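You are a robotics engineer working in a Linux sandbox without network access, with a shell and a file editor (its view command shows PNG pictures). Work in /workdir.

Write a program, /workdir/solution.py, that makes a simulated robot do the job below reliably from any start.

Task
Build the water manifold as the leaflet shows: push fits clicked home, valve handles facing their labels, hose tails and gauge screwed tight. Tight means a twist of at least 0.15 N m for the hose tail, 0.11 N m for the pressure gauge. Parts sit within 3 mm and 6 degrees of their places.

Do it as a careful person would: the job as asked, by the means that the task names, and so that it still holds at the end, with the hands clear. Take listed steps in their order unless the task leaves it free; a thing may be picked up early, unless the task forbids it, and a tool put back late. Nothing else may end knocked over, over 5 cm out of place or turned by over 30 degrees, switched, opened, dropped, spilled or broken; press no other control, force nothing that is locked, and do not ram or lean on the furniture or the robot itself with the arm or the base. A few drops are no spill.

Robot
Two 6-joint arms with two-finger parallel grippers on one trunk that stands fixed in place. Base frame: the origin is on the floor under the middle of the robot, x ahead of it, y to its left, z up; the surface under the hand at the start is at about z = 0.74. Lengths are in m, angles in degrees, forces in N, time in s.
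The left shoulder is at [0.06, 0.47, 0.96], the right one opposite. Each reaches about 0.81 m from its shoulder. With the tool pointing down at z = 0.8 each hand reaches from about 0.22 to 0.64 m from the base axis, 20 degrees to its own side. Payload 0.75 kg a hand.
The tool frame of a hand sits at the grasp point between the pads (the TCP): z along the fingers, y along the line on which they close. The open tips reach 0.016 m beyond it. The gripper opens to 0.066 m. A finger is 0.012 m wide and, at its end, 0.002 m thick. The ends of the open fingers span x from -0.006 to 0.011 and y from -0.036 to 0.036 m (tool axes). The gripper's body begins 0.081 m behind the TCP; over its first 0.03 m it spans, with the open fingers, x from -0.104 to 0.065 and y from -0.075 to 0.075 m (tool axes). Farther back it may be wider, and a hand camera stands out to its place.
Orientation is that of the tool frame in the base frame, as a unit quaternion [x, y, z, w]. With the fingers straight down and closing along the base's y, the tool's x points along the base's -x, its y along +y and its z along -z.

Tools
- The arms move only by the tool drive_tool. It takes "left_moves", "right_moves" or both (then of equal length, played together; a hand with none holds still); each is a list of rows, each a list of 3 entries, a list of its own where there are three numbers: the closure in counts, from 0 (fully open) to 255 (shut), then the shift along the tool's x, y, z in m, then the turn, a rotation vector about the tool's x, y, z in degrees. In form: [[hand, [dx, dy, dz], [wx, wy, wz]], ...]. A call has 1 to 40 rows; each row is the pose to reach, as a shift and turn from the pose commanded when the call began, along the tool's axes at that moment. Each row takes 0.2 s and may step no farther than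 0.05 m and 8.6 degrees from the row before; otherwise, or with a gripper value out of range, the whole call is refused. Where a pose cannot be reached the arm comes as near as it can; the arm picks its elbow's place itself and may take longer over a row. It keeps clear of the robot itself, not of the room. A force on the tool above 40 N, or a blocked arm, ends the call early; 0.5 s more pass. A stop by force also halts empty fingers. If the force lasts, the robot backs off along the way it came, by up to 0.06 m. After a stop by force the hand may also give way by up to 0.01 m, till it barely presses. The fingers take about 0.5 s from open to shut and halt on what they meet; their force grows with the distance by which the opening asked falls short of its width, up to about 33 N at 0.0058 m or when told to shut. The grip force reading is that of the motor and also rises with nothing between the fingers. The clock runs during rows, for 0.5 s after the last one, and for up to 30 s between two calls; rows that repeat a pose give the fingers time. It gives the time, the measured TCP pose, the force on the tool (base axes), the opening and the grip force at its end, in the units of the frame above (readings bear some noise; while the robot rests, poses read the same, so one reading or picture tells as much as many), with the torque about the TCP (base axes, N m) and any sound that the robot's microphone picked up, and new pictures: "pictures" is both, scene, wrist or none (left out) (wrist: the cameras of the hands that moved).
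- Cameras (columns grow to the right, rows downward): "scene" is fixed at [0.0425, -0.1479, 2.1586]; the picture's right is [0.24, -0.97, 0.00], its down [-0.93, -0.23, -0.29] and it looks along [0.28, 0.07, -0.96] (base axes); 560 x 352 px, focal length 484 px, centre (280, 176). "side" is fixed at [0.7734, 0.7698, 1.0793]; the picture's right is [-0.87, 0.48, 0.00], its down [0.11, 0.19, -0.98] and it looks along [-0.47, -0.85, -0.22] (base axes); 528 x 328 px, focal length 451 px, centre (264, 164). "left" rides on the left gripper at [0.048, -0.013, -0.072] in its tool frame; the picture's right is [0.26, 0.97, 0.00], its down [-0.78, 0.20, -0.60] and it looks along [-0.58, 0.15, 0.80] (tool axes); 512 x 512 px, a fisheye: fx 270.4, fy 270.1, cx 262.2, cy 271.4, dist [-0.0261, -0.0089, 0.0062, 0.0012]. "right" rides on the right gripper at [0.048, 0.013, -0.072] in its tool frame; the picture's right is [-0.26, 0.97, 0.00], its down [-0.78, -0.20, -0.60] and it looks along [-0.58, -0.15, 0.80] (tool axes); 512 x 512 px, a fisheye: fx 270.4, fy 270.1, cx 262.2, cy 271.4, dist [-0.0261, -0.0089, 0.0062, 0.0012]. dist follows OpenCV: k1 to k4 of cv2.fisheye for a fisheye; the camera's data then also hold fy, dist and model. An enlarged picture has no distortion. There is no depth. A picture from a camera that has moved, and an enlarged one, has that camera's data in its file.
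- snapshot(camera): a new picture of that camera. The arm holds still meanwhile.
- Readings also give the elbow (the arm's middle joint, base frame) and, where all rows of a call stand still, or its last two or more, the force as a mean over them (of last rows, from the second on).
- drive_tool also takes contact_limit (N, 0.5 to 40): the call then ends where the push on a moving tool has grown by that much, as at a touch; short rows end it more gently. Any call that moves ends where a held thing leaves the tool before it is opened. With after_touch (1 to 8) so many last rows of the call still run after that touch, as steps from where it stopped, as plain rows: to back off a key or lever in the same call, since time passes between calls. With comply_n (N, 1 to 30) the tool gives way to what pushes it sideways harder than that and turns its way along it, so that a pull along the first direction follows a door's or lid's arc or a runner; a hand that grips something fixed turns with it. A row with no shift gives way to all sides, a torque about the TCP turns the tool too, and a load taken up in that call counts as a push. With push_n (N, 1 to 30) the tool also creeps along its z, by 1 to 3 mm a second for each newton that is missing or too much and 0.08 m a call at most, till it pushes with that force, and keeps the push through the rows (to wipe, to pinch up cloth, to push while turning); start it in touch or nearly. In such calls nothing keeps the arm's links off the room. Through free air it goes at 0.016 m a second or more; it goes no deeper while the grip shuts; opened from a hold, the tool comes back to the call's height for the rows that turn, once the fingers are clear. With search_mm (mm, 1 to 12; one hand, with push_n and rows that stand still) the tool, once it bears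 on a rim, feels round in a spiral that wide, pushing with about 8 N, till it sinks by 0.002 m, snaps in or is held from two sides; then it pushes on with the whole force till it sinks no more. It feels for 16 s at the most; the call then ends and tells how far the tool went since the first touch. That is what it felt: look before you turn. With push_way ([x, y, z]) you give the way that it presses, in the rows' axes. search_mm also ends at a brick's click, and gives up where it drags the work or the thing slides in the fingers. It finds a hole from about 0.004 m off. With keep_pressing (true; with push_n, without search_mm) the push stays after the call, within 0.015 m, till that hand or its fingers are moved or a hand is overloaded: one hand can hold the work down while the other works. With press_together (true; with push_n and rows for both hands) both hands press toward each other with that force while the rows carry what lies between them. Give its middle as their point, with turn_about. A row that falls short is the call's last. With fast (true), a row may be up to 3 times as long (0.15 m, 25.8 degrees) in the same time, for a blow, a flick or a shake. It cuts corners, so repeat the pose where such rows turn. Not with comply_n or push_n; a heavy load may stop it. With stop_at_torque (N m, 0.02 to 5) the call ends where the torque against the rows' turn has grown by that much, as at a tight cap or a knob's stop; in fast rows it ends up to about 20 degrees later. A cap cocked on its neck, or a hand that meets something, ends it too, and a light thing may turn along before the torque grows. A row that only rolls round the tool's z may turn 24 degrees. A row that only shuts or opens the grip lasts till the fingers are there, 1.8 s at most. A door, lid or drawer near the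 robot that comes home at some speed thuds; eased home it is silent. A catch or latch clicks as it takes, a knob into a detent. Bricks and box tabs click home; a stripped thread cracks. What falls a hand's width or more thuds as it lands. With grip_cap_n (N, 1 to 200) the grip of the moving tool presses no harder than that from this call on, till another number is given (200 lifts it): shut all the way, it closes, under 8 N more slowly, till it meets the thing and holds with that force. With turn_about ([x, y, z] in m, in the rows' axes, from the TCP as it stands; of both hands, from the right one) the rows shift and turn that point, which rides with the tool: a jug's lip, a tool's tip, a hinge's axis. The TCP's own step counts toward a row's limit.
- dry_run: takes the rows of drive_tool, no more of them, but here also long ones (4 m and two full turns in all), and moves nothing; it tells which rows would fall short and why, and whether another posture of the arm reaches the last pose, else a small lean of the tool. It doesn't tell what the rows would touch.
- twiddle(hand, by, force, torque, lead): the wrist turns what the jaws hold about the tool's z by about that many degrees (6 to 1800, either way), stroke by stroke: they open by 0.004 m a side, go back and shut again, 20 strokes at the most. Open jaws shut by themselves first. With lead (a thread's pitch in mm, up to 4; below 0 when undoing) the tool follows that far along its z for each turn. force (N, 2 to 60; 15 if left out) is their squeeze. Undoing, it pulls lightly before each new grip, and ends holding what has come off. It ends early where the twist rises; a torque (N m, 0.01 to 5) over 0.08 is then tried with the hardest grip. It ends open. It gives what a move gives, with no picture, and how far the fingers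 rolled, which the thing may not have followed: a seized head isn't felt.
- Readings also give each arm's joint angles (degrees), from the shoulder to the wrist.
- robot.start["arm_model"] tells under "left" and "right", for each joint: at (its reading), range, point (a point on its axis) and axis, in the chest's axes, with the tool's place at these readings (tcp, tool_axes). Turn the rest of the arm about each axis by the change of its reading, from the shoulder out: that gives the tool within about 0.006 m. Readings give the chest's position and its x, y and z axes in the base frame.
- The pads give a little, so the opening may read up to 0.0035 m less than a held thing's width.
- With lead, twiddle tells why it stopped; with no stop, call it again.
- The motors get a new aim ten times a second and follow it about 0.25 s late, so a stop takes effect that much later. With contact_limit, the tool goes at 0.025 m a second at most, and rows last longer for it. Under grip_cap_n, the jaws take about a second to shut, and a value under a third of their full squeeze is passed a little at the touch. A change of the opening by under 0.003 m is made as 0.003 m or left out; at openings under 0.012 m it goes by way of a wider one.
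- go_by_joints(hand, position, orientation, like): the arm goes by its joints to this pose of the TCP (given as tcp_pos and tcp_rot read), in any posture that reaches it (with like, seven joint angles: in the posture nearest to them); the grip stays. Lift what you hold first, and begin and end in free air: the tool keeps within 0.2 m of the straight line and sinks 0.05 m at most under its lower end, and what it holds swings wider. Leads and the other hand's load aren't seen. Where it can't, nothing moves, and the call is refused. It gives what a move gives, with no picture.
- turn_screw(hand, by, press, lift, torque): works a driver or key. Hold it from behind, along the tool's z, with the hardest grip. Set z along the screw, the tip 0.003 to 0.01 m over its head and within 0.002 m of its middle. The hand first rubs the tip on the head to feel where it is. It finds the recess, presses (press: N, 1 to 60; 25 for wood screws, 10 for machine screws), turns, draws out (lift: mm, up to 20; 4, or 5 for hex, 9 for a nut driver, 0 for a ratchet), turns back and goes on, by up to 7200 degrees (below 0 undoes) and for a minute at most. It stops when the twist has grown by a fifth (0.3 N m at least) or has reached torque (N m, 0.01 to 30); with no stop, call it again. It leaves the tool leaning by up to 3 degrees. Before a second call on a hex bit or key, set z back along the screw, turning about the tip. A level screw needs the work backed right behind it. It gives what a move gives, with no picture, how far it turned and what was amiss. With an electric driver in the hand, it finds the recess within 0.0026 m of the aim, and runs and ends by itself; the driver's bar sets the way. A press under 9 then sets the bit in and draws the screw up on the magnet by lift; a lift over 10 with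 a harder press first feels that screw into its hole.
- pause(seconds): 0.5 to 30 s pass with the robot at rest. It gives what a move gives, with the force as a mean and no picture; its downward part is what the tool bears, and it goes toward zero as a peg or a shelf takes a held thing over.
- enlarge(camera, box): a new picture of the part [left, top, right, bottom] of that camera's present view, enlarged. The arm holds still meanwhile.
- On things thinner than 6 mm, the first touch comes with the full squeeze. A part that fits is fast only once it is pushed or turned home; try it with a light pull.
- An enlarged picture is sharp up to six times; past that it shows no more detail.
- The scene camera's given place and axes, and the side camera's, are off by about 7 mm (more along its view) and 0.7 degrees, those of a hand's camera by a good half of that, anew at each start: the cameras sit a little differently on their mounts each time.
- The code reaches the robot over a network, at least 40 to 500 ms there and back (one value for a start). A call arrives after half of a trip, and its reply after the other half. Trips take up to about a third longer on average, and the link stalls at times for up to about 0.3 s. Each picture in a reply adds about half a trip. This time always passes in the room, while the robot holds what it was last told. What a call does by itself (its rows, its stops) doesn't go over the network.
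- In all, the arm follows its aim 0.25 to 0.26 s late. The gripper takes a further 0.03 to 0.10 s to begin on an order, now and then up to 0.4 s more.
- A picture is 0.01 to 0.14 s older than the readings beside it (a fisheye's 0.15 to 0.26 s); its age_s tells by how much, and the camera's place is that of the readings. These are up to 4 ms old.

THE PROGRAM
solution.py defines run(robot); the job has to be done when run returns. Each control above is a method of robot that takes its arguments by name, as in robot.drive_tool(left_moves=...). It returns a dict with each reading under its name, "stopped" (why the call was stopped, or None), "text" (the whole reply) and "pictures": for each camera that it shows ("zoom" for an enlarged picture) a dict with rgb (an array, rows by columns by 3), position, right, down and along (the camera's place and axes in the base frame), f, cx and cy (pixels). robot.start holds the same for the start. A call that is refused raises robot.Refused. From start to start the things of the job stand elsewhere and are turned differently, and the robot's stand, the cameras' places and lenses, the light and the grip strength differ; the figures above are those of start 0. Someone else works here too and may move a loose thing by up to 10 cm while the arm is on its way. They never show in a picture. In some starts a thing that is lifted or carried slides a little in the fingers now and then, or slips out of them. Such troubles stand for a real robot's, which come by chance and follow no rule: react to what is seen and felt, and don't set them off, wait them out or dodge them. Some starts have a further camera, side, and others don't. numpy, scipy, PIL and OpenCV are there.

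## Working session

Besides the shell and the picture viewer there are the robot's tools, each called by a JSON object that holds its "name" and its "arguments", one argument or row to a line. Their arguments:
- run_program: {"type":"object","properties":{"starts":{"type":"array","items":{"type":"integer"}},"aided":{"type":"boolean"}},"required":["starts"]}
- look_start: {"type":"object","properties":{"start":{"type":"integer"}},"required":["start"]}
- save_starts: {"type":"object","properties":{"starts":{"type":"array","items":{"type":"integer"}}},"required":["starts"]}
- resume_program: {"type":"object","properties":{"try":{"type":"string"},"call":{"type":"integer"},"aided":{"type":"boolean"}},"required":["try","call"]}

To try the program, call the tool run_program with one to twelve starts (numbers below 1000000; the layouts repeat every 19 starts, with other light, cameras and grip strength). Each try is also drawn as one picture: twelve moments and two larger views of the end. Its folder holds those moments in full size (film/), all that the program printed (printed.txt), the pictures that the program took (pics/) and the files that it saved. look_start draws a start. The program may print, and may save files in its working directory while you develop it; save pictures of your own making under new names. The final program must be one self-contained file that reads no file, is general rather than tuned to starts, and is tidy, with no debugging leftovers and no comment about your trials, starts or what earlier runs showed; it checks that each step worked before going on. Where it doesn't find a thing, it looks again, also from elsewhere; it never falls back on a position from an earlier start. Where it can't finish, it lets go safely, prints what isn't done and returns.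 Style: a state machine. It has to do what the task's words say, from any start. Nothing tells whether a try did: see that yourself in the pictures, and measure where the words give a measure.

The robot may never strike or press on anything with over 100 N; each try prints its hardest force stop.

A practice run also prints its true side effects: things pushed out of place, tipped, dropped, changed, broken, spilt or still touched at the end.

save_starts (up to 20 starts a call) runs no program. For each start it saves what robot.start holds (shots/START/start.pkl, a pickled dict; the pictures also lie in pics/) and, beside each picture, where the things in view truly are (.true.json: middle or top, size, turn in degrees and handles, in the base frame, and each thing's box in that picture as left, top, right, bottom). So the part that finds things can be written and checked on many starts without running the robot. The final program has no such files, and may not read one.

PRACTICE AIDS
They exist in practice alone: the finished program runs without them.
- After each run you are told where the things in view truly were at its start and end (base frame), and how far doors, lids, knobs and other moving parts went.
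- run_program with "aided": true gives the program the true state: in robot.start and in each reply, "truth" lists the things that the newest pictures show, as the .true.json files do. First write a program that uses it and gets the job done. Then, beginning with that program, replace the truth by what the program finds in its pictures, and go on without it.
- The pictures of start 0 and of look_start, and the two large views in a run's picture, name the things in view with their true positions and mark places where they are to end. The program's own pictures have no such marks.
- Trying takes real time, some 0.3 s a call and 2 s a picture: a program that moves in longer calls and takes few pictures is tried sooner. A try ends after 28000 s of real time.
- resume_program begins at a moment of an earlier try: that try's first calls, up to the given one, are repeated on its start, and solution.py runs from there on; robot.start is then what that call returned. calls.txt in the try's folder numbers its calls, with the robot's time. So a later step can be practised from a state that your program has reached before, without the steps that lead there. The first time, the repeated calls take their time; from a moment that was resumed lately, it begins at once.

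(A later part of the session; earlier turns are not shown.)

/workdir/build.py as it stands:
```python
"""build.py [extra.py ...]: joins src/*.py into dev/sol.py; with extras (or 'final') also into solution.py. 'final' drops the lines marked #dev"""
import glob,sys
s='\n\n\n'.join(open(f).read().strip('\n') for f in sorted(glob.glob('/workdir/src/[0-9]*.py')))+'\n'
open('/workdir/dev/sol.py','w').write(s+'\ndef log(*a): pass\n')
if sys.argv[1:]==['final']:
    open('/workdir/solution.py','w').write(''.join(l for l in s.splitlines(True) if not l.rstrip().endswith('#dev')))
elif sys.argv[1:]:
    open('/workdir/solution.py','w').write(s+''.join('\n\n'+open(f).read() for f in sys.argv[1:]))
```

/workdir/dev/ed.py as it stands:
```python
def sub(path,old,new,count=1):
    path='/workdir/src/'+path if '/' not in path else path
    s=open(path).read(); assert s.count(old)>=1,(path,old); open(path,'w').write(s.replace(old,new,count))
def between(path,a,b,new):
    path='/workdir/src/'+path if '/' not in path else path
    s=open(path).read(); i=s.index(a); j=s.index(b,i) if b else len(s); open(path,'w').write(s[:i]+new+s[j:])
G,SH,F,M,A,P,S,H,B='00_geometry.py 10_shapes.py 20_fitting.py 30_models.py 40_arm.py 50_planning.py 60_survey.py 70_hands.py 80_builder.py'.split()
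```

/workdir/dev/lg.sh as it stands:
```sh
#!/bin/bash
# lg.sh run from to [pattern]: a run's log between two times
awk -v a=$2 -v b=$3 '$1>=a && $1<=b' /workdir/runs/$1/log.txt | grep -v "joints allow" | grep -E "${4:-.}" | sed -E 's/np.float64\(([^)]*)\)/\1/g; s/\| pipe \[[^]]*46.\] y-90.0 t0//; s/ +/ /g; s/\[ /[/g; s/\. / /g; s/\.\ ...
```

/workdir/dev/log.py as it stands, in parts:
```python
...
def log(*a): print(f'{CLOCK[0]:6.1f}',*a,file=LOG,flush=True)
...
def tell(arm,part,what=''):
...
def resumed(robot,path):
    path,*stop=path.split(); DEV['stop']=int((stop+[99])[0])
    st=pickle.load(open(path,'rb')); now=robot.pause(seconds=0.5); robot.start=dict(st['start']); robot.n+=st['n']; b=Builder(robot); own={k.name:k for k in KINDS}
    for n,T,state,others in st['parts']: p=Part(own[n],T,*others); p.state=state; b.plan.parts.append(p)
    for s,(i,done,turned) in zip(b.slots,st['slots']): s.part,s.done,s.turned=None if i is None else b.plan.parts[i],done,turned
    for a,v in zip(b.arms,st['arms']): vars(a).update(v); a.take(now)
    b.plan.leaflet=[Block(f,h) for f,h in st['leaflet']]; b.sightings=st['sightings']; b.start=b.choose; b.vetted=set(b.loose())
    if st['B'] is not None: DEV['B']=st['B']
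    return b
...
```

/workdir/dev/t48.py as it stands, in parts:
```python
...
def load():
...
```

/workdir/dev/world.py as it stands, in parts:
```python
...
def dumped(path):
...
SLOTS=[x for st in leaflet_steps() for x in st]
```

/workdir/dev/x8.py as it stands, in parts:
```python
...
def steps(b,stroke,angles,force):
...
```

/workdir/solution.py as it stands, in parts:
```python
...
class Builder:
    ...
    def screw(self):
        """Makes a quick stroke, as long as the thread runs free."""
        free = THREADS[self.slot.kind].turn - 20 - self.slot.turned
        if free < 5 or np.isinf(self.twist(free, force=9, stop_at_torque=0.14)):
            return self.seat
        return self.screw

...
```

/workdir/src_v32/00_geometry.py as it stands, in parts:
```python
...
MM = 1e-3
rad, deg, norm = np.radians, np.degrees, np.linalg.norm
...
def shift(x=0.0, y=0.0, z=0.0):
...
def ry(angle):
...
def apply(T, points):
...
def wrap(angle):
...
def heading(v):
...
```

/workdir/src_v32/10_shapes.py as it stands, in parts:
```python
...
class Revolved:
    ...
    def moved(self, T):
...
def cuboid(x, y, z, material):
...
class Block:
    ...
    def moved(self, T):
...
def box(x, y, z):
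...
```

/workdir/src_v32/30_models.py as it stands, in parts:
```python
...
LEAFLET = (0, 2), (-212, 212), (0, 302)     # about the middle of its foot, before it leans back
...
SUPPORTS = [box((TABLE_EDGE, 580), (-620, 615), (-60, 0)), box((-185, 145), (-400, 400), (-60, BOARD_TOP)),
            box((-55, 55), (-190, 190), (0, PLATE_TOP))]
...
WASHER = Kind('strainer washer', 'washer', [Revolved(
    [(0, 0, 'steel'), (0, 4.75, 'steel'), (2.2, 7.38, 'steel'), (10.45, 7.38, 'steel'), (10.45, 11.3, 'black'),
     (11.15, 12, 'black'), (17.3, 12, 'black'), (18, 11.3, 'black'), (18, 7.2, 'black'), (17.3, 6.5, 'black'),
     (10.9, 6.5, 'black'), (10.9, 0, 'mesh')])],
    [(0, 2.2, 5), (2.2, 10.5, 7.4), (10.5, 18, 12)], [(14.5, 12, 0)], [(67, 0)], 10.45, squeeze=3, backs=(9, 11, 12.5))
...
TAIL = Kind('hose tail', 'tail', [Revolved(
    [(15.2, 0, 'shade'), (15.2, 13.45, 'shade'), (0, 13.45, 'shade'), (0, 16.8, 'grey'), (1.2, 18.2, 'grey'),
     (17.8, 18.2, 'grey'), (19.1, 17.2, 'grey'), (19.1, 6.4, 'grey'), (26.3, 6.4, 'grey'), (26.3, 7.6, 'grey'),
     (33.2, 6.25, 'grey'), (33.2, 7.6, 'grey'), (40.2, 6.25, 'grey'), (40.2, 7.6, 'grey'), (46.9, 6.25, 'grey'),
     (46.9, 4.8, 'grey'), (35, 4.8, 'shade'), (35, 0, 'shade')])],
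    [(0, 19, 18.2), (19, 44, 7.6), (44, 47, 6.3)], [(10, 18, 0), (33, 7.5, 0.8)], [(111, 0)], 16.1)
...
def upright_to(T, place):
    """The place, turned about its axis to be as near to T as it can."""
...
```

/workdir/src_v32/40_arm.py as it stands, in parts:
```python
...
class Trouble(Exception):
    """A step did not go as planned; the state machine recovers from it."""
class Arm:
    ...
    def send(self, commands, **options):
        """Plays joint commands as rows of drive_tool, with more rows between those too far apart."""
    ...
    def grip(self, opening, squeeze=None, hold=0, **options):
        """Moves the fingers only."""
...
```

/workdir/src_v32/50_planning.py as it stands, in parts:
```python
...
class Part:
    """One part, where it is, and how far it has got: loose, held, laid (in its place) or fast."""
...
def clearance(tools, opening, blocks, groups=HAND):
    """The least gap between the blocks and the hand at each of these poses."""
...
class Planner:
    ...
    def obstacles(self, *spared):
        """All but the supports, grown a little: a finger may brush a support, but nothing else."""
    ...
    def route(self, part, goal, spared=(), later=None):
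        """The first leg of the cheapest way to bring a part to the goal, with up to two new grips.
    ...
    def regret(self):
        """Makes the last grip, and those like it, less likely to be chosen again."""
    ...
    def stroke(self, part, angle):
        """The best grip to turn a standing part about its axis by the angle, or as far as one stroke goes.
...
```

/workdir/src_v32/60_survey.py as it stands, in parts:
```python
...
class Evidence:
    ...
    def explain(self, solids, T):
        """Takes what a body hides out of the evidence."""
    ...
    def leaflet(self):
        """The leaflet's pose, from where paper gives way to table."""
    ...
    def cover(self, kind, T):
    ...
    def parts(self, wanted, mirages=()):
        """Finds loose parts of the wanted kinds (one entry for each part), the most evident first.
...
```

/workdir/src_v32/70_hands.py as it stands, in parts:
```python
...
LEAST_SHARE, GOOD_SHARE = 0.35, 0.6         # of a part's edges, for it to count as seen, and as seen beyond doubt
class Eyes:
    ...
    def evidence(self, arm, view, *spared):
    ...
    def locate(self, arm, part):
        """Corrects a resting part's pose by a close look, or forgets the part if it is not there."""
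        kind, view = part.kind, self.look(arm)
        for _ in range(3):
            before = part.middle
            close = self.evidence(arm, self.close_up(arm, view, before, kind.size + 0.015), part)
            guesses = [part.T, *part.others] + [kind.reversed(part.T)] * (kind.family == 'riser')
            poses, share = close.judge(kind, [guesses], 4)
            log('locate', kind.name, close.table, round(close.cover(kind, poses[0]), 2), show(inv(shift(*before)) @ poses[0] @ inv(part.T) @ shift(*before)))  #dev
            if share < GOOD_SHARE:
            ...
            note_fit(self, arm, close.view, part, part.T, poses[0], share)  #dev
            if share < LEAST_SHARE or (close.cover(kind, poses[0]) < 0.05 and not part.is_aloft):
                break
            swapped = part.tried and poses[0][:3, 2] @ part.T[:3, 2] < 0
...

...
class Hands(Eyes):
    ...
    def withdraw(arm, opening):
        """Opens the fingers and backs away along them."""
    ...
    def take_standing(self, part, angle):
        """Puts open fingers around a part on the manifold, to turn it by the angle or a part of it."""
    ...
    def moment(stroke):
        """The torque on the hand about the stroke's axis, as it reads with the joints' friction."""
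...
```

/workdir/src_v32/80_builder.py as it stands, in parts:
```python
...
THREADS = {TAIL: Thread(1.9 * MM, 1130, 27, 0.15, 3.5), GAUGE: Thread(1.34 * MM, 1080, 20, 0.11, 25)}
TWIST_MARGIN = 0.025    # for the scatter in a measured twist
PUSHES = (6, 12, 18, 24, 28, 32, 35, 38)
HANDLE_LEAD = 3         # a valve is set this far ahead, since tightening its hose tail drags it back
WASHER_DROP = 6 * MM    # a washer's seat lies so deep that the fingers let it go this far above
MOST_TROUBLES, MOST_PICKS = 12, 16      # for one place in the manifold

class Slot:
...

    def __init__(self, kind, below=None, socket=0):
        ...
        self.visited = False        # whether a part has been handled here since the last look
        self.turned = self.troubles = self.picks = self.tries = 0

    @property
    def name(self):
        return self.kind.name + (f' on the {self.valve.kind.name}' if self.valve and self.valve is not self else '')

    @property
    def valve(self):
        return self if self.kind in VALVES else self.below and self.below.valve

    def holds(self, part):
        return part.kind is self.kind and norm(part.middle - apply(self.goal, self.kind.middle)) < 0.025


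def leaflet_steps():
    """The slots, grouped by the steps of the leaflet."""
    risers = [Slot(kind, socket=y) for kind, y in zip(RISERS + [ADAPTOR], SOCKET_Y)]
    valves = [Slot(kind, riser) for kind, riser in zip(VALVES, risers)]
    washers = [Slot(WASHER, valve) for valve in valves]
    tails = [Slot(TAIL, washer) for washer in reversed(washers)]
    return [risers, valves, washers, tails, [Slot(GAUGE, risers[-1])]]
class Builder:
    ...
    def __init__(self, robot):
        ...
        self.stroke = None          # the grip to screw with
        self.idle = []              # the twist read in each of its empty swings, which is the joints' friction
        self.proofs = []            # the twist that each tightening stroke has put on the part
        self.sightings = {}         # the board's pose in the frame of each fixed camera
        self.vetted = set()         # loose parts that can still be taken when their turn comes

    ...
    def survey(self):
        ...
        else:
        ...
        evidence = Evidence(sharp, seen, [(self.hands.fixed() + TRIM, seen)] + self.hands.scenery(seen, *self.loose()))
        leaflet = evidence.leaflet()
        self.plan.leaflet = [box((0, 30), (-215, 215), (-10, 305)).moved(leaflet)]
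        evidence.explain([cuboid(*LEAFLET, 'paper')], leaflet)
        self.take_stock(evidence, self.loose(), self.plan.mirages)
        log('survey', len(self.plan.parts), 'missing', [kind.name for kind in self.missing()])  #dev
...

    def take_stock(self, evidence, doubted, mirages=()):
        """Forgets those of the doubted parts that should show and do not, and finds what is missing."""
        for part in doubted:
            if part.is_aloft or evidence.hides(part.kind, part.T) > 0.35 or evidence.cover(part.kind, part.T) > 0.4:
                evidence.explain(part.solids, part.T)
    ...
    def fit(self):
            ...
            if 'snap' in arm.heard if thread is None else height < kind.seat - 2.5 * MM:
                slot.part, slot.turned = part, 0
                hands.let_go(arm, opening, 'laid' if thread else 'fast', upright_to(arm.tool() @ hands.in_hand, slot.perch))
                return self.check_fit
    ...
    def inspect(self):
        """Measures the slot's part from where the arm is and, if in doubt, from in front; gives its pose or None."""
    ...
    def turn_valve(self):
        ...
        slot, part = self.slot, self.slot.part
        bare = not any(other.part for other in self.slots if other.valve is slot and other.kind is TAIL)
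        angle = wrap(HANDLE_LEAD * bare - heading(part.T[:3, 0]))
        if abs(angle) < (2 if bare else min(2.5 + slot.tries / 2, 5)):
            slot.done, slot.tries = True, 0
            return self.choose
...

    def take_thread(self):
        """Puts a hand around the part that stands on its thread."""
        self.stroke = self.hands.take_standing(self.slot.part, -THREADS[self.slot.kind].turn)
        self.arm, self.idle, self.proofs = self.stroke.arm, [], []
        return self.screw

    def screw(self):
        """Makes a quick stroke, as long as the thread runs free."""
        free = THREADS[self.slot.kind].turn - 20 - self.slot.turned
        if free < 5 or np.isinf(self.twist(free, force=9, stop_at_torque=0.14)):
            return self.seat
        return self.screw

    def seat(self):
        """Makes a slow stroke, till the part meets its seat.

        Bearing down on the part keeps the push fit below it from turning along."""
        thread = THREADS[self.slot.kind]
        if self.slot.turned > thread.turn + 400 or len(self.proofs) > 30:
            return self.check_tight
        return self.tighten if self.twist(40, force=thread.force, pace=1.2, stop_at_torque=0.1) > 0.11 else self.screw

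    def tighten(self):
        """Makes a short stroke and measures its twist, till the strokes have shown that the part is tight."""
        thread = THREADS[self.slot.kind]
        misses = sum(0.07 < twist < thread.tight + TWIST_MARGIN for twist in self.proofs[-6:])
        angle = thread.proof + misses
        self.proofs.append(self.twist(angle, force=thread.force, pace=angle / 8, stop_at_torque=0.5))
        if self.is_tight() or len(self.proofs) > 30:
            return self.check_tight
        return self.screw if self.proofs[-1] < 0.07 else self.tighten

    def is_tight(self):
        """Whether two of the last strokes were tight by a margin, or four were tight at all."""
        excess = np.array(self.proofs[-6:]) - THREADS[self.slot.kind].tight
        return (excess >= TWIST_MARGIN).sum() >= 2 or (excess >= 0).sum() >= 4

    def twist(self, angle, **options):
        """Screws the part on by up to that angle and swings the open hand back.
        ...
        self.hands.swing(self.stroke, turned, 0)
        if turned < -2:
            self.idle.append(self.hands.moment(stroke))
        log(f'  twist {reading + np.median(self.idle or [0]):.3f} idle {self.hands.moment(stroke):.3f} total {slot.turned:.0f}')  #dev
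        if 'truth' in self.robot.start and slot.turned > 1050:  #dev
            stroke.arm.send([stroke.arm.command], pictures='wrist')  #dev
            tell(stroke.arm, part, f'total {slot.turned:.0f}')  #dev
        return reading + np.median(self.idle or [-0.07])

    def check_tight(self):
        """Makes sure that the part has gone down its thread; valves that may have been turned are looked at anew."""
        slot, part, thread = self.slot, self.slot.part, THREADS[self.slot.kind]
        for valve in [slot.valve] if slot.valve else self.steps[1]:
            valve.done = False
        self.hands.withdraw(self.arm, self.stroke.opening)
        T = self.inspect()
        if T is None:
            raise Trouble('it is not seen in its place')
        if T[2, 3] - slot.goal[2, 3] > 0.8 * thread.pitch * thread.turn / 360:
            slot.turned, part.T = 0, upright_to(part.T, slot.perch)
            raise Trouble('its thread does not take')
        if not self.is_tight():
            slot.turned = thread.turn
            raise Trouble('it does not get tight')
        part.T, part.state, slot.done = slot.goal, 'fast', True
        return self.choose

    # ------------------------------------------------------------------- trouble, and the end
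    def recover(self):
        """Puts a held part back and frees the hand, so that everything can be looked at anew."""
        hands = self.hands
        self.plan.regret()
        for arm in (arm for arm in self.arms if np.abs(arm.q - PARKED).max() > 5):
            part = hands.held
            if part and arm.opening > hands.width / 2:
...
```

```bash
cd /workdir && cat > /tmp/e1.py <<'EOF'
from ed import *
sub(B,"""HANDLE_LEAD = 3         # a valve is set this far ahead, since tightening its hose tail drags it back
""","""HANDLE_LEAD = 2.5       # a valve is set this far ahead, since screwing its hose tail on drags it back
HANDLE_PLAY = 5         # and it is set anew before it has been dragged back this far
""")
sub(B,"MOST_TROUBLES, MOST_PICKS = 12, 16      # for one place in the manifold","MOST_TROUBLES, MOST_PICKS, MOST_PROOFS = 12, 16, 20     # for one place in the manifold")
sub(B,"""        self.turned = self.troubles = self.picks = self.tries = 0
""","""        self.idle = []              # the twist read in the empty swings of a screwing hand: its joints' friction
        self.proofs = []            # the twist that each tightening stroke has put on the part
        self.turned = self.troubles = self.picks = self.tries = 0
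""")
sub(B,"""    def holds(self, part):
        return part.kind is self.kind and norm(part.middle - apply(self.goal, self.kind.middle)) < 0.025
""","""    @property
    def is_seated(self):
        return bool(self.proofs) and self.proofs[-1] > SEATED

    @property
    def is_tight(self):
        \"\"\"Whether two of the last strokes were tight by a margin, or four were tight at all.\"\"\"
        excess = np.sort(self.proofs[-6:]) - THREADS[self.kind].tight
        return excess[-2:].sum() >= 2 * TWIST_MARGIN and (excess >= 0).sum() >= 2 or (excess >= 0).sum() >= 4

    @property
    def is_overturned(self):
        \"\"\"Whether the part has been screwed on for longer than it can take to get it tight.\"\"\"
        return self.turned > THREADS[self.kind].turn + 400 or len(self.proofs) > MOST_PROOFS

    def holds(self, part):
        return part.kind is self.kind and norm(part.middle - apply(self.goal, self.kind.middle)) < 0.025
""")
sub(B,"""TWIST_MARGIN = 0.025    # for the scatter in a measured twist
""","""SEATED = 0.07           # a twist over this shows that the thread no longer runs free
TWIST_MARGIN = 0.025    # for the scatter in a measured twist
""")
sub(B,"""        self.idle = []              # the twist read in each of its empty swings, which is the joints' friction
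        self.proofs = []            # the twist that each tightening stroke has put on the part
        self.sightings""","""        self.leeway = np.inf        # how much farther it may drag the valve below along
        self.leaflet = None         # the leaflet's pose
        self.sightings""")
sub(B,"""        leaflet = evidence.leaflet()
        self.plan.leaflet = [box((0, 30), (-215, 215), (-10, 305)).moved(leaflet)]
        evidence.explain([cuboid(*LEAFLET, 'paper')], leaflet)
""","""        self.leaflet = evidence.leaflet()
        self.plan.leaflet = [box((0, 30), (-215, 215), (-10, 305)).moved(self.leaflet)]
""")
sub(B,"""        for part in doubted:
            if part.is_aloft""","""        evidence.explain([cuboid(*LEAFLET, 'paper')], self.leaflet)
        for part in doubted:
            if part.is_aloft""")
sub(B,"slot.part, slot.turned = part, 0\n","slot.part, slot.turned, slot.proofs = part, 0, []\n")
sub(B,"""        bare = not any(other.part for other in self.slots if other.valve is slot and other.kind is TAIL)
        angle = wrap(HANDLE_LEAD * bare - heading(part.T[:3, 0]))
        if abs(angle) < (2 if bare else min(2.5 + slot.tries / 2, 5)):
""","""        final = all(other.done for other in self.slots if other.valve is slot and other.kind is TAIL)
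        angle = wrap(HANDLE_LEAD * (not final) - heading(part.T[:3, 0]))
        if abs(angle) < (min(2.5 + slot.tries / 2, 5) if final else min(2 + slot.tries / 4, 3)):
""")
between(B,"    def take_thread(self):","    def twist(self",'''    def take_thread(self):
        """Puts a hand around the part that stands on its thread."""
        slot = self.slot
        self.stroke = self.hands.take_standing(slot.part, -THREADS[slot.kind].turn)
        self.arm = self.stroke.arm
        self.leeway = HANDLE_PLAY + heading(slot.valve.part.T[:3, 0]) if slot.valve else np.inf
        return self.tighten if slot.is_seated else self.screw

    def screw(self):
        """Makes a quick stroke, as long as the thread runs free."""
        free = THREADS[self.slot.kind].turn - 20 - self.slot.turned
        if free < 5 or self.twist(free, force=9, stop_at_torque=0.14) == np.inf:
            return self.seat
        return self.screw

    def seat(self):
        """Makes a slow stroke, till the part meets its seat.

        Bearing down on the part keeps the push fit below it from turning along."""
        if self.slot.is_overturned or self.leeway < 1:
            return self.check_tight
        twist = self.twist(40, force=THREADS[self.slot.kind].force, pace=1.2, stop_at_torque=0.1)
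        return self.tighten if twist > 0.11 else self.screw

    def tighten(self):
        """Makes a short stroke and measures its twist, till the strokes have shown that the part is tight."""
        slot, thread = self.slot, THREADS[self.slot.kind]
        if slot.is_tight or slot.is_overturned or self.leeway < thread.proof:
            return self.check_tight
        misses = sum(SEATED < twist < thread.tight + TWIST_MARGIN for twist in slot.proofs[-6:])
        angle = min(thread.proof + misses, self.leeway)
        slot.proofs.append(self.twist(angle, force=thread.force, pace=angle / 8, stop_at_torque=0.5))
        return self.tighten if slot.is_seated or slot.is_tight else self.screw

''')
between(B,"        if turned < -2:","    # ------------------------------------------------------------------- trouble, and the end",'''        if turned < -2:
            slot.idle.append(self.hands.moment(stroke))
        twist = reading + np.median(slot.idle or [-0.07])
        self.leeway -= 1 if twist == np.inf else abs(turned) * (1 if twist > 0.11 and angle < 20 else 0.002)
        log(f'  twist {twist:.3f} idle {self.hands.moment(stroke):.3f} total {slot.turned:.0f} leeway {self.leeway:.1f}')  #dev
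        if 'truth' in self.robot.start and slot.turned > 1050:  #dev
            stroke.arm.send([stroke.arm.command], pictures='wrist')  #dev
            tell(stroke.arm, part, f'total {slot.turned:.0f}')  #dev
        return twist

    def check_tight(self):
        """Makes sure that the part has gone down its thread; valves that may have been turned are looked at anew."""
        slot, part, thread = self.slot, self.slot.part, THREADS[self.slot.kind]
        for valve in [slot.valve] if slot.valve else self.steps[1]:
            valve.done = False
        self.hands.withdraw(self.arm, self.stroke.opening)
        T = self.inspect()
        if T is None:
            raise Trouble('it is not seen in its place')
        if T[2, 3] - slot.goal[2, 3] > 0.8 * thread.pitch * thread.turn / 360:
            slot.turned, slot.proofs, part.T = 0, [], upright_to(part.T, slot.perch)
            raise Trouble('its thread does not take')
        if slot.is_tight:
            part.T, part.state, slot.done = slot.goal, 'fast', True
        elif slot.is_overturned:
            slot.turned, slot.proofs = thread.turn, []
            raise Trouble('it does not get tight')
        return self.choose

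''')
sub(B,"""        self.plan.regret()
        for arm in (arm""","""        self.plan.regret()
        self.slot.idle = []
        for arm in (arm""")
sub(H,"if share < LEAST_SHARE or (close.cover(kind, poses[0]) < 0.05 and not part.is_aloft):","if share < LEAST_SHARE or (share + close.cover(kind, poses[0]) < 0.45 and not part.is_aloft):")
sub('/workdir/dev/log.py',"b.sightings=st['sightings'];","b.leaflet=b.plan.leaflet[0].frame@shift(-15*MM,0,-147.5*MM); b.sightings=st['sightings'];")
EOF
PYTHONPATH=dev python /tmp/e1.py && sed -n '/def take_thread/,/def recover/p' src/80_builder.py; grep -n "def box" -A8 src/10_shapes.py; grep -n "class Block" -A22 src/10_shapes.py
```

```text
    def take_thread(self):
        """Puts a hand around the part that stands on its thread."""
        slot = self.slot
        self.stroke = self.hands.take_standing(slot.part, -THREADS[slot.kind].turn)
        self.arm = self.stroke.arm
        self.leeway = HANDLE_PLAY + heading(slot.valve.part.T[:3, 0]) if slot.valve else np.inf
        return self.tighten if slot.is_seated else self.screw

    def screw(self):
        """Makes a quick stroke, as long as the thread runs free."""
        free = THREADS[self.slot.kind].turn - 20 - self.slot.turned
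        if free < 5 or self.twist(free, force=9, stop_at_torque=0.14) == np.inf:
            return self.seat
        return self.screw

    def seat(self):
        """Makes a slow stroke, till the part meets its seat.

        Bearing down on the part keeps the push fit below it from turning along."""
        if self.slot.is_overturned or self.leeway < 1:
            return self.check_tight
        twist = self.twist(40, force=THREADS[self.slot.kind].force, pace=1.2, stop_at_torque=0.1)
        return self.tighten if twist > 0.11 else self.screw

    def tighten(self):
        """Makes a short stroke and measures its twist, till the strokes have shown that the part is tight."""
        slot, thread = self.slot, THREADS[self.slot.kind]
        if slot.is_tight or slot.is_overturned or self.leeway < thread.proof:
            return self.check_tight
        misses = sum(SEATED < twist < thread.tight + TWIST_MARGIN for twist in slot.proofs[-6:])
        angle = min(thread.proof + misses, self.leeway)
        slot.proofs.append(self.twist(angle, force=thread.force, pace=angle / 8, stop_at_torque=0.5))
        return self.tighten if slot.is_seated or slot.is_tight else self.screw

    def twist(self, angle, **options):
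        """Screws the part on by up to that angle and swings the open hand back.

        Gives the twist on the part at the stroke's end, or infinity if its rise stopped the stroke."""
        slot, part, stroke = self.slot, self.slot.part, self.stroke
        turned, reading = self.hands.wrench_on(stroke, part.kind, max(stroke.angle, -angle), **options)
        slot.turned -= turned
        sunk = shift(z=max(turned / 360 * THREADS[part.kind].pitch, slot.goal[2, 3] - part.T[2, 3]))
        part.T, self.stroke = sunk @ part.T, stroke._replace(axis=sunk @ stroke.axis, tool=sunk @ stroke.tool)
        self.hands.swing(self.stroke, turned, 0)
        if turned < -2:
            slot.idle.append(self.hands.moment(stroke))
        twist = reading + np.median(slot.idle or [-0.07])
        self.leeway -= 1 if twist == np.inf else abs(turned) * (1 if twist > 0.11 and angle < 20 else 0.002)
        log(f'  twist {twist:.3f} idle {self.hands.moment(stroke):.3f} total {slot.turned:.0f} leeway {self.leeway:.1f}')  #dev
        if 'truth' in self.robot.start and slot.turned > 1050:  #dev
            stroke.arm.send([stroke.arm.command], pictures='wrist')  #dev
            tell(stroke.arm, part, f'total {slot.turned:.0f}')  #dev
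        return twist

    def check_tight(self):
        """Makes sure that the part has gone down its thread; valves that may have been turned are looked at anew."""
        slot, part, thread = self.slot, self.slot.part, THREADS[self.slot.kind]
        for valve in [slot.valve] if slot.valve else self.steps[1]:
            valve.done = False
        self.hands.withdraw(self.arm, self.stroke.opening)
        T = self.inspect()
        if T is None:
            raise Trouble('it is not seen in its place')
        if T[2, 3] - slot.goal[2, 3] > 0.8 * thread.pitch * thread.turn / 360:
            slot.turned, slot.proofs, part.T = 0, [], upright_to(part.T, slot.perch)
            raise Trouble('its thread does not take')
        if slot.is_tight:
            part.T, part.state, slot.done = slot.goal, 'fast', True
        elif slot.is_overturned:
            slot.turned, slot.proofs = thread.turn, []
            raise Trouble('it does not get tight')
        return self.choose

    # ------------------------------------------------------------------- trouble, and the end
    def recover(self):
151:def box(x, y, z):
152-    ranges = np.array([x, y, z]) * MM
153-    return Block(shift(*ranges.mean(1)), np.abs(np.diff(ranges)[:, 0]) / 2)
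154-
155-
156-def drum(z0, z1, r):
157-    return Block(shift(z=(z0 + z1) / 2 * MM), np.array([r, r, (z1 - z0) / 2]) * MM, True)
158-
159-
128:class Block:
129-    """A box, or a cylinder along its z, that the hands keep clear of."""
130-
131-    def __init__(self, frame, half, is_round=False):
132-        self.frame, self.back, self.half, self.is_round = frame, inv(frame), np.array(half), is_round
133-
134-    def moved(self, T):
135-        return Block(T @ self.frame, self.half, self.is_round)
136-
137-    def distance(self, points):
138-        x, y, z = self.back[:3, :3] @ points.T + self.back[:3, 3:]
139-        z = np.abs(z) - self.half[2]
140-        if self.is_round:
141-            x = np.sqrt(x * x + y * y) - self.half[0]
142-            y = np.minimum(x, 0)
143-            inside = np.maximum(x, z)
144-        else:
145-            x, y = np.abs(x) - self.half[0], np.abs(y) - self.half[1]
146-            inside = np.maximum(np.maximum(x, y), z)
147-        x, y, z = np.maximum(x, 0), np.maximum(y, 0), np.maximum(z, 0)
148-        return np.sqrt(x * x + y * y + z * z) + np.minimum(inside, 0)
149-
150-
```

```bash
cd /workdir && cat > /tmp/e2.py <<'EOF'
from ed import *
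sub(B,"""        twist = reading + np.median(slot.idle or [-0.07])
        self.leeway -= 1 if twist == np.inf else abs(turned) * (1 if twist > 0.11 and angle < 20 else 0.002)
""","""        self.leeway -= THREAD_DRAG * abs(turned)
        twist = reading + np.median(slot.idle or [-0.07])
""")
sub(B,"""        return self.tighten if twist > 0.11 else self.screw
""","""        if twist < 0.11:
            return self.screw
        self.leeway -= 1
        return self.tighten
""")
sub(B,"""        return self.tighten if slot.is_seated or slot.is_tight else self.screw
""","""        self.leeway -= angle * slot.is_seated
        return self.tighten if slot.is_seated or slot.is_tight else self.screw
""")
sub(B,"""HANDLE_PLAY = 5         # and it is set anew before it has been dragged back this far
""","""HANDLE_PLAY = 5         # and it is set anew before it has been dragged back this far
THREAD_DRAG = 0.003     # the share of a free thread's turn that the valve may follow
""")
sub(B,'''        """Puts a hand around the part that stands on its thread."""
        slot = self.slot
        self.stroke = self.hands.take_standing(slot.part, -THREADS[slot.kind].turn)
''','''        """Puts a hand around the part that stands on its thread; valves that it may turn are looked at afterwards."""
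        slot = self.slot
        self.stroke = self.hands.take_standing(slot.part, -THREADS[slot.kind].turn)
        for valve in [slot.valve] if slot.valve else self.steps[1]:
            valve.done = False
''')
sub(B,'''        """Makes sure that the part has gone down its thread; valves that may have been turned are looked at anew."""
        slot, part, thread = self.slot, self.slot.part, THREADS[self.slot.kind]
        for valve in [slot.valve] if slot.valve else self.steps[1]:
            valve.done = False
''','''        """Makes sure that the part has gone down its thread, and that it is tight or can still get so."""
        slot, part, thread = self.slot, self.slot.part, THREADS[self.slot.kind]
''')
sub(B,"self.twist(free, force=9, stop_at_torque=0.14) == np.inf","np.isinf(self.twist(free, force=9, stop_at_torque=0.14))")
sub(B,"""            part.T, part.state, slot.done = slot.goal, 'fast', True
        elif""","""            print(f'{slot.name}: tight, with a twist of about {np.sort(slot.proofs[-6:])[-2]:.2f} N m')
            part.T, part.state, slot.done = slot.goal, 'fast', True
        elif""")
EOF
PYTHONPATH=dev python /tmp/e2.py && python build.py dev/log.py && python -c "import ast;ast.parse(open('solution.py').read())" && grep -h CHECKPOINT runs/032_start3053/log.txt runs/032_start3052/log.txt; cat dev/world.py
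```

```text
  40.2 CHECKPOINT 0 call 25
  83.5 CHECKPOINT 1 call 51
 119.2 CHECKPOINT 2 call 78
 157.7 CHECKPOINT 3 call 106
 192.2 CHECKPOINT 4 call 130
 261.7 CHECKPOINT 5 call 173
 339.0 CHECKPOINT 6 call 221
 437.6 CHECKPOINT 7 call 284
 472.6 CHECKPOINT 8 call 308
 510.6 CHECKPOINT 9 call 331
 615.8 CHECKPOINT 10 call 399
 903.7 CHECKPOINT 11 call 558
1173.8 CHECKPOINT 12 call 711
1406.9 CHECKPOINT 13 call 837
1640.5 CHECKPOINT 11 call 954
1647.4 CHECKPOINT 12 call 958
1652.0 CHECKPOINT 13 call 962
1658.9 CHECKPOINT 14 call 966
  40.0 CHECKPOINT 0 call 25
  83.1 CHECKPOINT 1 call 53
 118.2 CHECKPOINT 2 call 80
 153.3 CHECKPOINT 3 call 106
 193.2 CHECKPOINT 4 call 134
 288.1 CHECKPOINT 5 call 198
 392.4 CHECKPOINT 6 call 255
 442.5 CHECKPOINT 7 call 286
 475.6 CHECKPOINT 8 call 311
 506.8 CHECKPOINT 9 call 333
 542.4 CHECKPOINT 10 call 358
 797.4 CHECKPOINT 11 call 499
1155.1 CHECKPOINT 12 call 733
1423.0 CHECKPOINT 13 call 879
1638.2 CHECKPOINT 11 call 987
1645.0 CHECKPOINT 12 call 991
1651.6 CHECKPOINT 13 call 995
1655.5 CHECKPOINT 14 call 999
from truth import *
import t18,sol
sol.log=lambda *a:None
WORLDS=pickle.load(open('/workdir/dev/worlds.pkl','rb')); OWN={k.name:k for k in KINDS}
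def leaflet_blocks(L): return [box((0,30),(-215,215),(-10,305)).moved(L)]
PL={}
def world(s):
    w=WORLDS[s]; arms=[Arm(t18.fake(s),side,w['B']) for side in('left','right')]
    plan=PL.setdefault(0,None) or Planner(arms); PL[0]=plan; plan.arms=arms; plan.leaflet=leaflet_blocks(w['L']); plan.parts=[Part(OWN[n],T) for n,T in w['parts']]
    for a in arms: a.q=PARKED.copy()
    return arms,plan
def dumped(path):
    d=pickle.load(open(path if path.startswith('/') else '/workdir/runs/'+path,'rb')); arms,plan=world(0)
    for a,(side,q,board,offsets,opening,mount) in zip(arms,d['arms']): a.q,a.board,a.offsets,a.opening,a.mount=q,board,offsets,opening,mount
    plan.leaflet=[Block(f,h) for f,h in d['leaflet']]; plan.parts=[]
    for n,T,st in d['parts']: p=Part(OWN[n],T); p.state=st; plan.parts.append(p)
    return arms,plan,d
SLOTS=[x for st in leaflet_steps() for x in st]
```

```bash
cd /workdir && bash dev/lg.sh 032_start3053 508 620 "" 200 | head -70; grep -n "def at_rest" -A32 src/30_models.py
```

```text
 510.6 ## check_fit strainer washer on the blue valve
 510.6 look right refine 0.9 964 [0.1 -0.1 0 ] [-0 -0.1 -0 ]
 510.6 shift 0.86 1224 [0.2 -0.2 0.3]
 510.6 rings [(0.74, 0.31, 0.95), (0.27, 0.15, 0.81), (0.31, 0.12, 0.77), (0.51, 0.22, 1.0), (0.13, 0.14, 0.88), (0.21, 0.1, 0.81)]
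 510.6 standing strainer washer [0.74] True 0 [-0.4 -0.3 0.7] [1.4 -2.7 -0.3] 4.71
 510.6 truth | washer [12 42 178] y65 t0 | valve [3 41 147] y3 t0 mine [12 42 178]
 510.6 ## choose strainer washer on the blue valve
 510.6 CHECKPOINT 9 call 331
 510.6 == leg strainer washer 19.1 right True [156 -165 17] [12 -42 193]
 510.6 ## pick strainer washer on the yellow valve
 516.8 look right refine 0.89 379 [-0.3 -1.5 0.8] [-0 0.5 0.2]
 516.8 locate strainer washer [(0.95, 0.72), (0.55, 0.42)] 0.35 [-1.4 -1.3 -5.5] [-0.2 14.3 -0.2]
 516.8 truth | washer [154 -168 11] y-17 t82 mine [154 -167 11]
 516.8 ## choose strainer washer on the yellow valve
 516.8 == leg hose tail 9.6 right False [81 -207 27] [-118 0 36]
 516.8 ## pick strainer washer on the yellow valve
 528.0 look right refine 0.75 566 [0.1 0.4 0.4] [-0.2 -0 0 ]
 528.0 locate hose tail [(0.83, 0.55), (0.79, 0.58)] 0.27 [-0.1 -1.2 0.9] [0.6 -0 0.3]
 528.0 again [(0.84, 0.55), (-0.24, 0.12)] 0.28 [-0.2 -1.5 1 ] [0.5 -0 0.4]
 528.0 truth | tail [81 -207 27] y-53 t111 mine [81 -208 28]
 532.5 reach miss [0.2 0.7 -1.2] lean 47.0 [13 58 62 57 59 -103]
 533.8 pick hose tail right width 0.036000000000000004 0.0346 32.9
 535.5 look right refine 0.8 368 [0.4 -0.5 0.5] [-0.4 0.1 -0 ]
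 535.5 held hose tail 0.53 272 [-0.3 -0 3.1] [0 3.8 0 ]
 535.5 held hose tail 0.47 277 [0.2 -0.1 3 ] [-0.1 1.5 -0.4]
 535.5 ## set_down strainer washer on the yellow valve
 535.5 path 4 top 0.15 0.2
 551.1 look right refine 0.6 281 [-0.1 0.9 -0.5] [-0.1 -0 -0.1]
 551.1 held hose tail 0.51 303 [0.2 0.1 -0.4] [-0 0.6 0.2]
 551.1 held hose tail 0.51 303 [0.2 0.1 -0.5] [-0 0.7 0.2]
 555.1 set down [-1.5 -0.9 -1.2] [1.3 2.4 1.8]
 558.3 look right refine 0.74 533 [-0.4 1 -0.8] [-0.2 0.3 -0 ]
 558.3 locate hose tail [(0.85, 0.55)] 0.3 [-1.8 -7.6 1.3] [0.4 4.7 -13 ]
 558.3 again [(0.9, 0.6), (0.89, 0.61), (-0.2, 0.0)] 0.29 [-2.6 -7.5 1.4] [0.4 4.1 -13 ]
 558.3 truth | tail [-139 -10 27] y-66 t110 mine [-143 -7 29]
 558.3 locate hose tail [(0.87, 0.59)] 0.28 [-0.2 0.1 -0 ] [0 0.1 0 ]
 558.3 again [(0.88, 0.6), (0.71, 0.45), (0.13, 0.22)] 0.28 [-0.2 0.1 -0 ] [0 0.1 0 ]
 558.3 truth | tail [-139 -10 27] y-66 t110 mine [-143 -7 29]
 558.3 ## choose strainer washer on the yellow valve
 558.3 == leg strainer washer 25.3 right True [154 -167 11] [12 -42 193]
 558.3 ## pick strainer washer on the yellow valve
 566.8 look right refine 0.89 395 [-0.5 -1.4 0.5] [0.1 0.6 0.3]
 566.8 locate strainer washer [(0.98, 0.75)] 0.33 [-0.7 -0.2 0.4] [-0 1.6 0 ]
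 566.8 truth | washer [154 -168 11] y-17 t82 mine [154 -167 12]
 566.8 ## choose strainer washer on the yellow valve
 566.8 TROUBLE there is no way to take it
 566.8 ## recover strainer washer on the yellow valve
 569.7 ## survey strainer washer on the yellow valve
 573.4 board [0.52 0.01] [-0 0.2 0 ] [0 0 0]
 573.4 found pressure gauge 354 0.78 0.39 [-10 -396 30]
 573.4 found strainer washer 169 0.89 0.58 [154 -166 11]
 573.4 survey 14 missing []
 573.4 ## choose strainer washer on the yellow valve
 573.4 == leg strainer washer 29.4 right True [154 -166 11] [12 -42 193]
 573.4 ## pick strainer washer on the yellow valve
 585.5 look right refine 0.78 389 [-0 -1.3 0.2] [0.1 0.3 0.3]
 585.5 locate strainer washer [(1.02, 0.87)] 0.25 [-0.8 -0.3 0.7] [-0 6.3 1.6]
 585.5 truth | washer [154 -168 11] y-17 t82 mine [153 -167 12]
 590.4 reach miss [-0.1 0.9 0.9] lean 30.0 [25 68 37 5 47 25]
 592.9 pick strainer washer right width 0.024 0.02 3.3
 594.6 look right refine 0.9 254 [-0.9 -2.2 1.8] [-0.2 0.3 0.2]
 594.6 held strainer washer 0.77 223 [-1.6 0 -2 ] [-0.2 -3.8 0.4]
 594.6 ## drop_in strainer washer on the yellow valve
 594.6 path 4 top 0.26 0.1
 606.5 look right refine 0.81 62 [-0.3 1.5 -1.4] [-0.1 -0.3 -0.2]
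 606.5 held strainer washer 0.61 151 [0.1 0 -0.1] [0.1 0 0 ]
 606.5 held strainer washer 0.61 151 [0.1 0 -0.1] [0.1 0 0 ]
 606.5 shift 0.83 123 [-0.4 0.9 0 ]
 606.5 carrier 0.8 [-0.5 0 ]
 608.7 offered [-0 -0.7 3.6] [0.2 -0 -0.2] F [-2.8 -6 2 ] T [-0 0.06 0.09]
222:def at_rest(kind, T, margin):
223-    """The pose in which a part that is let down as at T comes to rest, with its middle over the same point."""
224-    x, y, _ = apply(T, kind.middle)
225-    turned = pose(T[:3, :3], (0, 0, 0))
226-    tilts = np.array([rx(a) @ ry(b) for a in (0, -2, 2) for b in (0, -2, 2)])
227-    for _ in range(14):
228-        trials = (tilts @ turned)[:, :3, :3]
229-        points = np.einsum('nij,kj->nki', trials, kind.corners - kind.middle)
230-        heights = (ground(points[..., :2] + [x, y], margin) - points[..., 2]).max(1)
231-        k = (heights + 0.12 * MM * norm(tilts[:, :2, 2], axis=1) / rad(2)).argmin()
232-        turned = tilts[k] @ turned
233-        if k == 0:
234-            break
235-    return shift(x, y, heights[k]) @ turned @ shift(*-kind.middle)
236-
237-
238-def upright_to(T, place):
239-    """The place, turned about its axis to be as near to T as it can."""
240-    turned = (inv(place) @ T)[:2, :2]
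241-    return place @ rz(deg(np.arctan2(turned[1, 0] - turned[0, 1], turned[0, 0] + turned[1, 1])))
242-
243-
```

```bash
cd /workdir && cat > dev/t68.py <<'EOF'
from world import *
arms,plan,d=dumped('032_start3053/trouble567.pkl')
print([(p.kind.name,(p.middle*1000).round()) for p in plan.parts if p.state=='loose'], (plan.leaflet[0].frame[:3,3]*1000).round(), arms[1].board[:3,3])
ck=pickle.load(open('/workdir/runs/032_start3053/ck9.pkl','rb'))
T0=[T for n,T,st,o in ck['parts'] if 'washer' in n and st=='loose'][0]
m=apply(T0,WASHER.middle); print(T0.round(3),m)
p=Part(WASHER,T0); plan.parts.append(p); slot=SLOTS[9]
for tilt in (14,16,20):
 for least in (-1.8,-2.6,-3.5):
  sol.LEAST_GAP=least*MM; out=[]
  for dx,dz in ((0,0),(-.7,.4),(-1.5,0),(0,-1),(1,0)):
    p.T=shift(0.154+dx*MM,-0.167,0.0115+dz*MM)@ry(tilt)@shift(*-m)@T0; leg=plan.route(p,slot.target); out.append(round(float(leg.cost),1))
    if leg.arm and (dx,dz)==(0,0):
        tool,q,w,o=plan.grip(leg.arm,p,leg.place,leg.place is slot.target)
        print('  ',p.T[:3,2].round(2),leg.place is slot.target,tool[:3,2].round(2),tool[:3,1].round(2),q.round(),w,round(o,4),[(i,round(clearance(tool[None],o,[b])[0]*1000,1)) for i,b in enumerate(SUPPORTS+plan.obstacles(p)) if clearance(tool[None],o,[b])[0]<0.003])
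  print(tilt,least,out)
EOF
cd dev && OMP_NUM_THREADS=1 timeout 560 python t68.py; grep -n "WASHER = " -B2 -A14 ../src/30_models.py; grep -n "SUPPORTS" -B3 -A10 ../src/30_models.py | head -60
```

```text
[('hose tail', array([-148.,  112.,   27.])), ('hose tail', array([-143.,   -7.,   29.])), ('pressure gauge', array([ -10., -396.,   30.])), ('hose tail', array([184., 178.,  15.]))] [279. -53. 120.] [0.53 0.   0.74]
[[ 0.4  -0.02  0.92  0.15]
 [ 0.01  1.    0.02 -0.17]
 [-0.92  0.    0.4   0.01]
 [ 0.    0.    0.    1.  ]] [ 0.16 -0.17  0.02]
   [0.99 0.02 0.16] True [ 0.45  0.26 -0.85] [-0.06  0.96  0.26] [25. 66. 41.  5. 42. 24.] 0.024 0.04 [(0, np.float64(1.0)), (1, np.float64(0.7))]
14 -1.8 [25.4, 25.8, 35.6, 26.3, 25.2]
   [0.99 0.02 0.16] True [ 0.45  0.26 -0.85] [-0.06  0.96  0.26] [25. 66. 41.  5. 42. 24.] 0.024 0.04 [(0, np.float64(1.0)), (1, np.float64(0.7))]
14 -2.6 [25.4, 25.8, 35.6, 26.3, 25.2]
   [0.99 0.02 0.16] True [ 0.45  0.26 -0.85] [-0.06  0.96  0.26] [25. 66. 41.  5. 42. 24.] 0.024 0.04 [(0, np.float64(1.0)), (1, np.float64(0.7))]
14 -3.5 [25.4, 25.8, 35.6, 26.3, 25.2]
16 -1.8 [inf, 26.1, 34.9, inf, inf]
16 -2.6 [inf, 26.1, 34.9, inf, inf]
   [0.99 0.02 0.13] True [ 0.4   0.49 -0.77] [-0.08  0.86  0.5 ] [21. 65. 47. 34. 37.  3.] 0.024 0.032 [(0, np.float64(-1.6)), (1, np.float64(-3.1))]
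16 -3.5 [53.1, 26.1, 34.9, inf, 52.0]
20 -1.8 [inf, inf, inf, inf, inf]
20 -2.6 [inf, 48.2, inf, inf, inf]
   [1.   0.02 0.06] True [ 0.35  0.49 -0.8 ] [ 0.04 -0.86 -0.5 ] [  20.   66.   44. -148.  -41.    6.] 0.024 0.032 [(0, np.float64(-2.6)), (1, np.float64(-3.4)), (10, np.float64(1.5))]
20 -3.5 [61.0, 48.2, 53.2, inf, 61.0]
150-     (32, 0, 'blue')])],
151-    [(0, 18.5, 12.5), (18.5, 44.3, 16.7)], [(33, 16.7, 0), (27, 16.7, 0.1), (9, 12.5, 1)], [(90, 0)], 18)
152:WASHER = Kind('strainer washer', 'washer', [Revolved(
153-    [(0, 0, 'steel'), (0, 4.75, 'steel'), (2.2, 7.38, 'steel'), (10.45, 7.38, 'steel'), (10.45, 11.3, 'black'),
154-     (11.15, 12, 'black'), (17.3, 12, 'black'), (18, 11.3, 'black'), (18, 7.2, 'black'), (17.3, 6.5, 'black'),
155-     (10.9, 6.5, 'black'), (10.9, 0, 'mesh')])],
156-    [(0, 2.2, 5), (2.2, 10.5, 7.4), (10.5, 18, 12)], [(14.5, 12, 0)], [(67, 0)], 10.45, squeeze=3, backs=(9, 11, 12.5))
157-WEDGED = [rz(azimuth + 20 * k) @ shift(MM, 0, 14.5 * MM) @ ry(tilt) @ shift(*-WASHER.middle)
158-          for k, tilt in enumerate((28, 46)) for azimuth in range(0, 360, 40)]      # a washer caught askew over its seat
159-TAIL = Kind('hose tail', 'tail', [Revolved(
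160-    [(15.2, 0, 'shade'), (15.2, 13.45, 'shade'), (0, 13.45, 'shade'), (0, 16.8, 'grey'), (1.2, 18.2, 'grey'),
161-     (17.8, 18.2, 'grey'), (19.1, 17.2, 'grey'), (19.1, 6.4, 'grey'), (26.3, 6.4, 'grey'), (26.3, 7.6, 'grey'),
162-     (33.2, 6.25, 'grey'), (33.2, 7.6, 'grey'), (40.2, 6.25, 'grey'), (40.2, 7.6, 'grey'), (46.9, 6.25, 'grey'),
163-     (46.9, 4.8, 'grey'), (35, 4.8, 'shade'), (35, 0, 'shade')])],
164-    [(0, 19, 18.2), (19, 44, 7.6), (44, 47, 6.3)], [(10, 18, 0), (33, 7.5, 0.8)], [(111, 0)], 16.1)
165-GAUGE = Kind('pressure gauge', 'gauge', [Revolved(
166-    [(0, 0, 'brass'), (0, 5, 'brass'), (1, 6, 'brass'), (9.6, 6, 'brass'), (9.6, 8.7, 'brass'), (16, 8.7, 'brass'),
42-TRIM += [cuboid((-20, 44), (y - 7, y + 7), (PLATE_TOP, PLATE_TOP + 1), 'white') for y in (-85, 85)]
43-LEAFLET = (0, 2), (-212, 212), (0, 302)     # about the middle of its foot, before it leans back
44-LEAFLET_LEAN = 30
45:SUPPORTS = [box((TABLE_EDGE, 580), (-620, 615), (-60, 0)), box((-185, 145), (-400, 400), (-60, BOARD_TOP)),
46-            box((-55, 55), (-190, 190), (0, PLATE_TOP))]
47:SUPPORTS += [box((x - half, x + half), (y - 20, y + 20), (0, STRIP_TOP)) for x, y, half, _ in STRIPS]
48:SUPPORTS += [box((x * 25, x * 67), (y * 160, y * 202), (0, 21)) for x in (-1, 1) for y in (-1, 1)]
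49:FIXTURES = SUPPORTS + [drum(-186, 186, 18).moved(PIPE_FRAME), box((-600, 900), (640, 900), (-60, 900))]
50-FIXTURES += [drum(PIPE_AXIS, SOCKET_TOP, 16.6).moved(shift(SOCKET_X * MM, y * MM)) for y in SOCKET_Y]
51-
52-
53-DIRECTIONS = np.array([rz(137.5 * k)[:3, :3] @ (np.sqrt(1 - z * z), 0, z)
54-                       for k, z in enumerate(np.linspace(-1, 1, 150))])      # spread evenly over a sphere
55-
56-
57-def ground(xy, margin):
58-    """The height of what parts may rest on, with its raised areas grown by the margin."""
59-    height = np.max([(np.abs(xy - b.frame[:2, 3]) < b.half[:2] + margin).all(-1) * (b.frame[2, 3] + b.half[2])
60:                     for b in SUPPORTS], 0)
61-    for x, y, _, holes in STRIPS:
62-        for along, r in holes:
63-            height[norm(xy - np.array([x + along, y]) * MM, axis=-1) < r * MM - margin] = BOARD_TOP * MM
64-    return height
65-
66-
67-class Kind:
68-    """A kind of part. Its frame has z along its axis, pointing up once it is fitted, and its origin
69-    at its lower end. Sizes are given in mm.
70-
```

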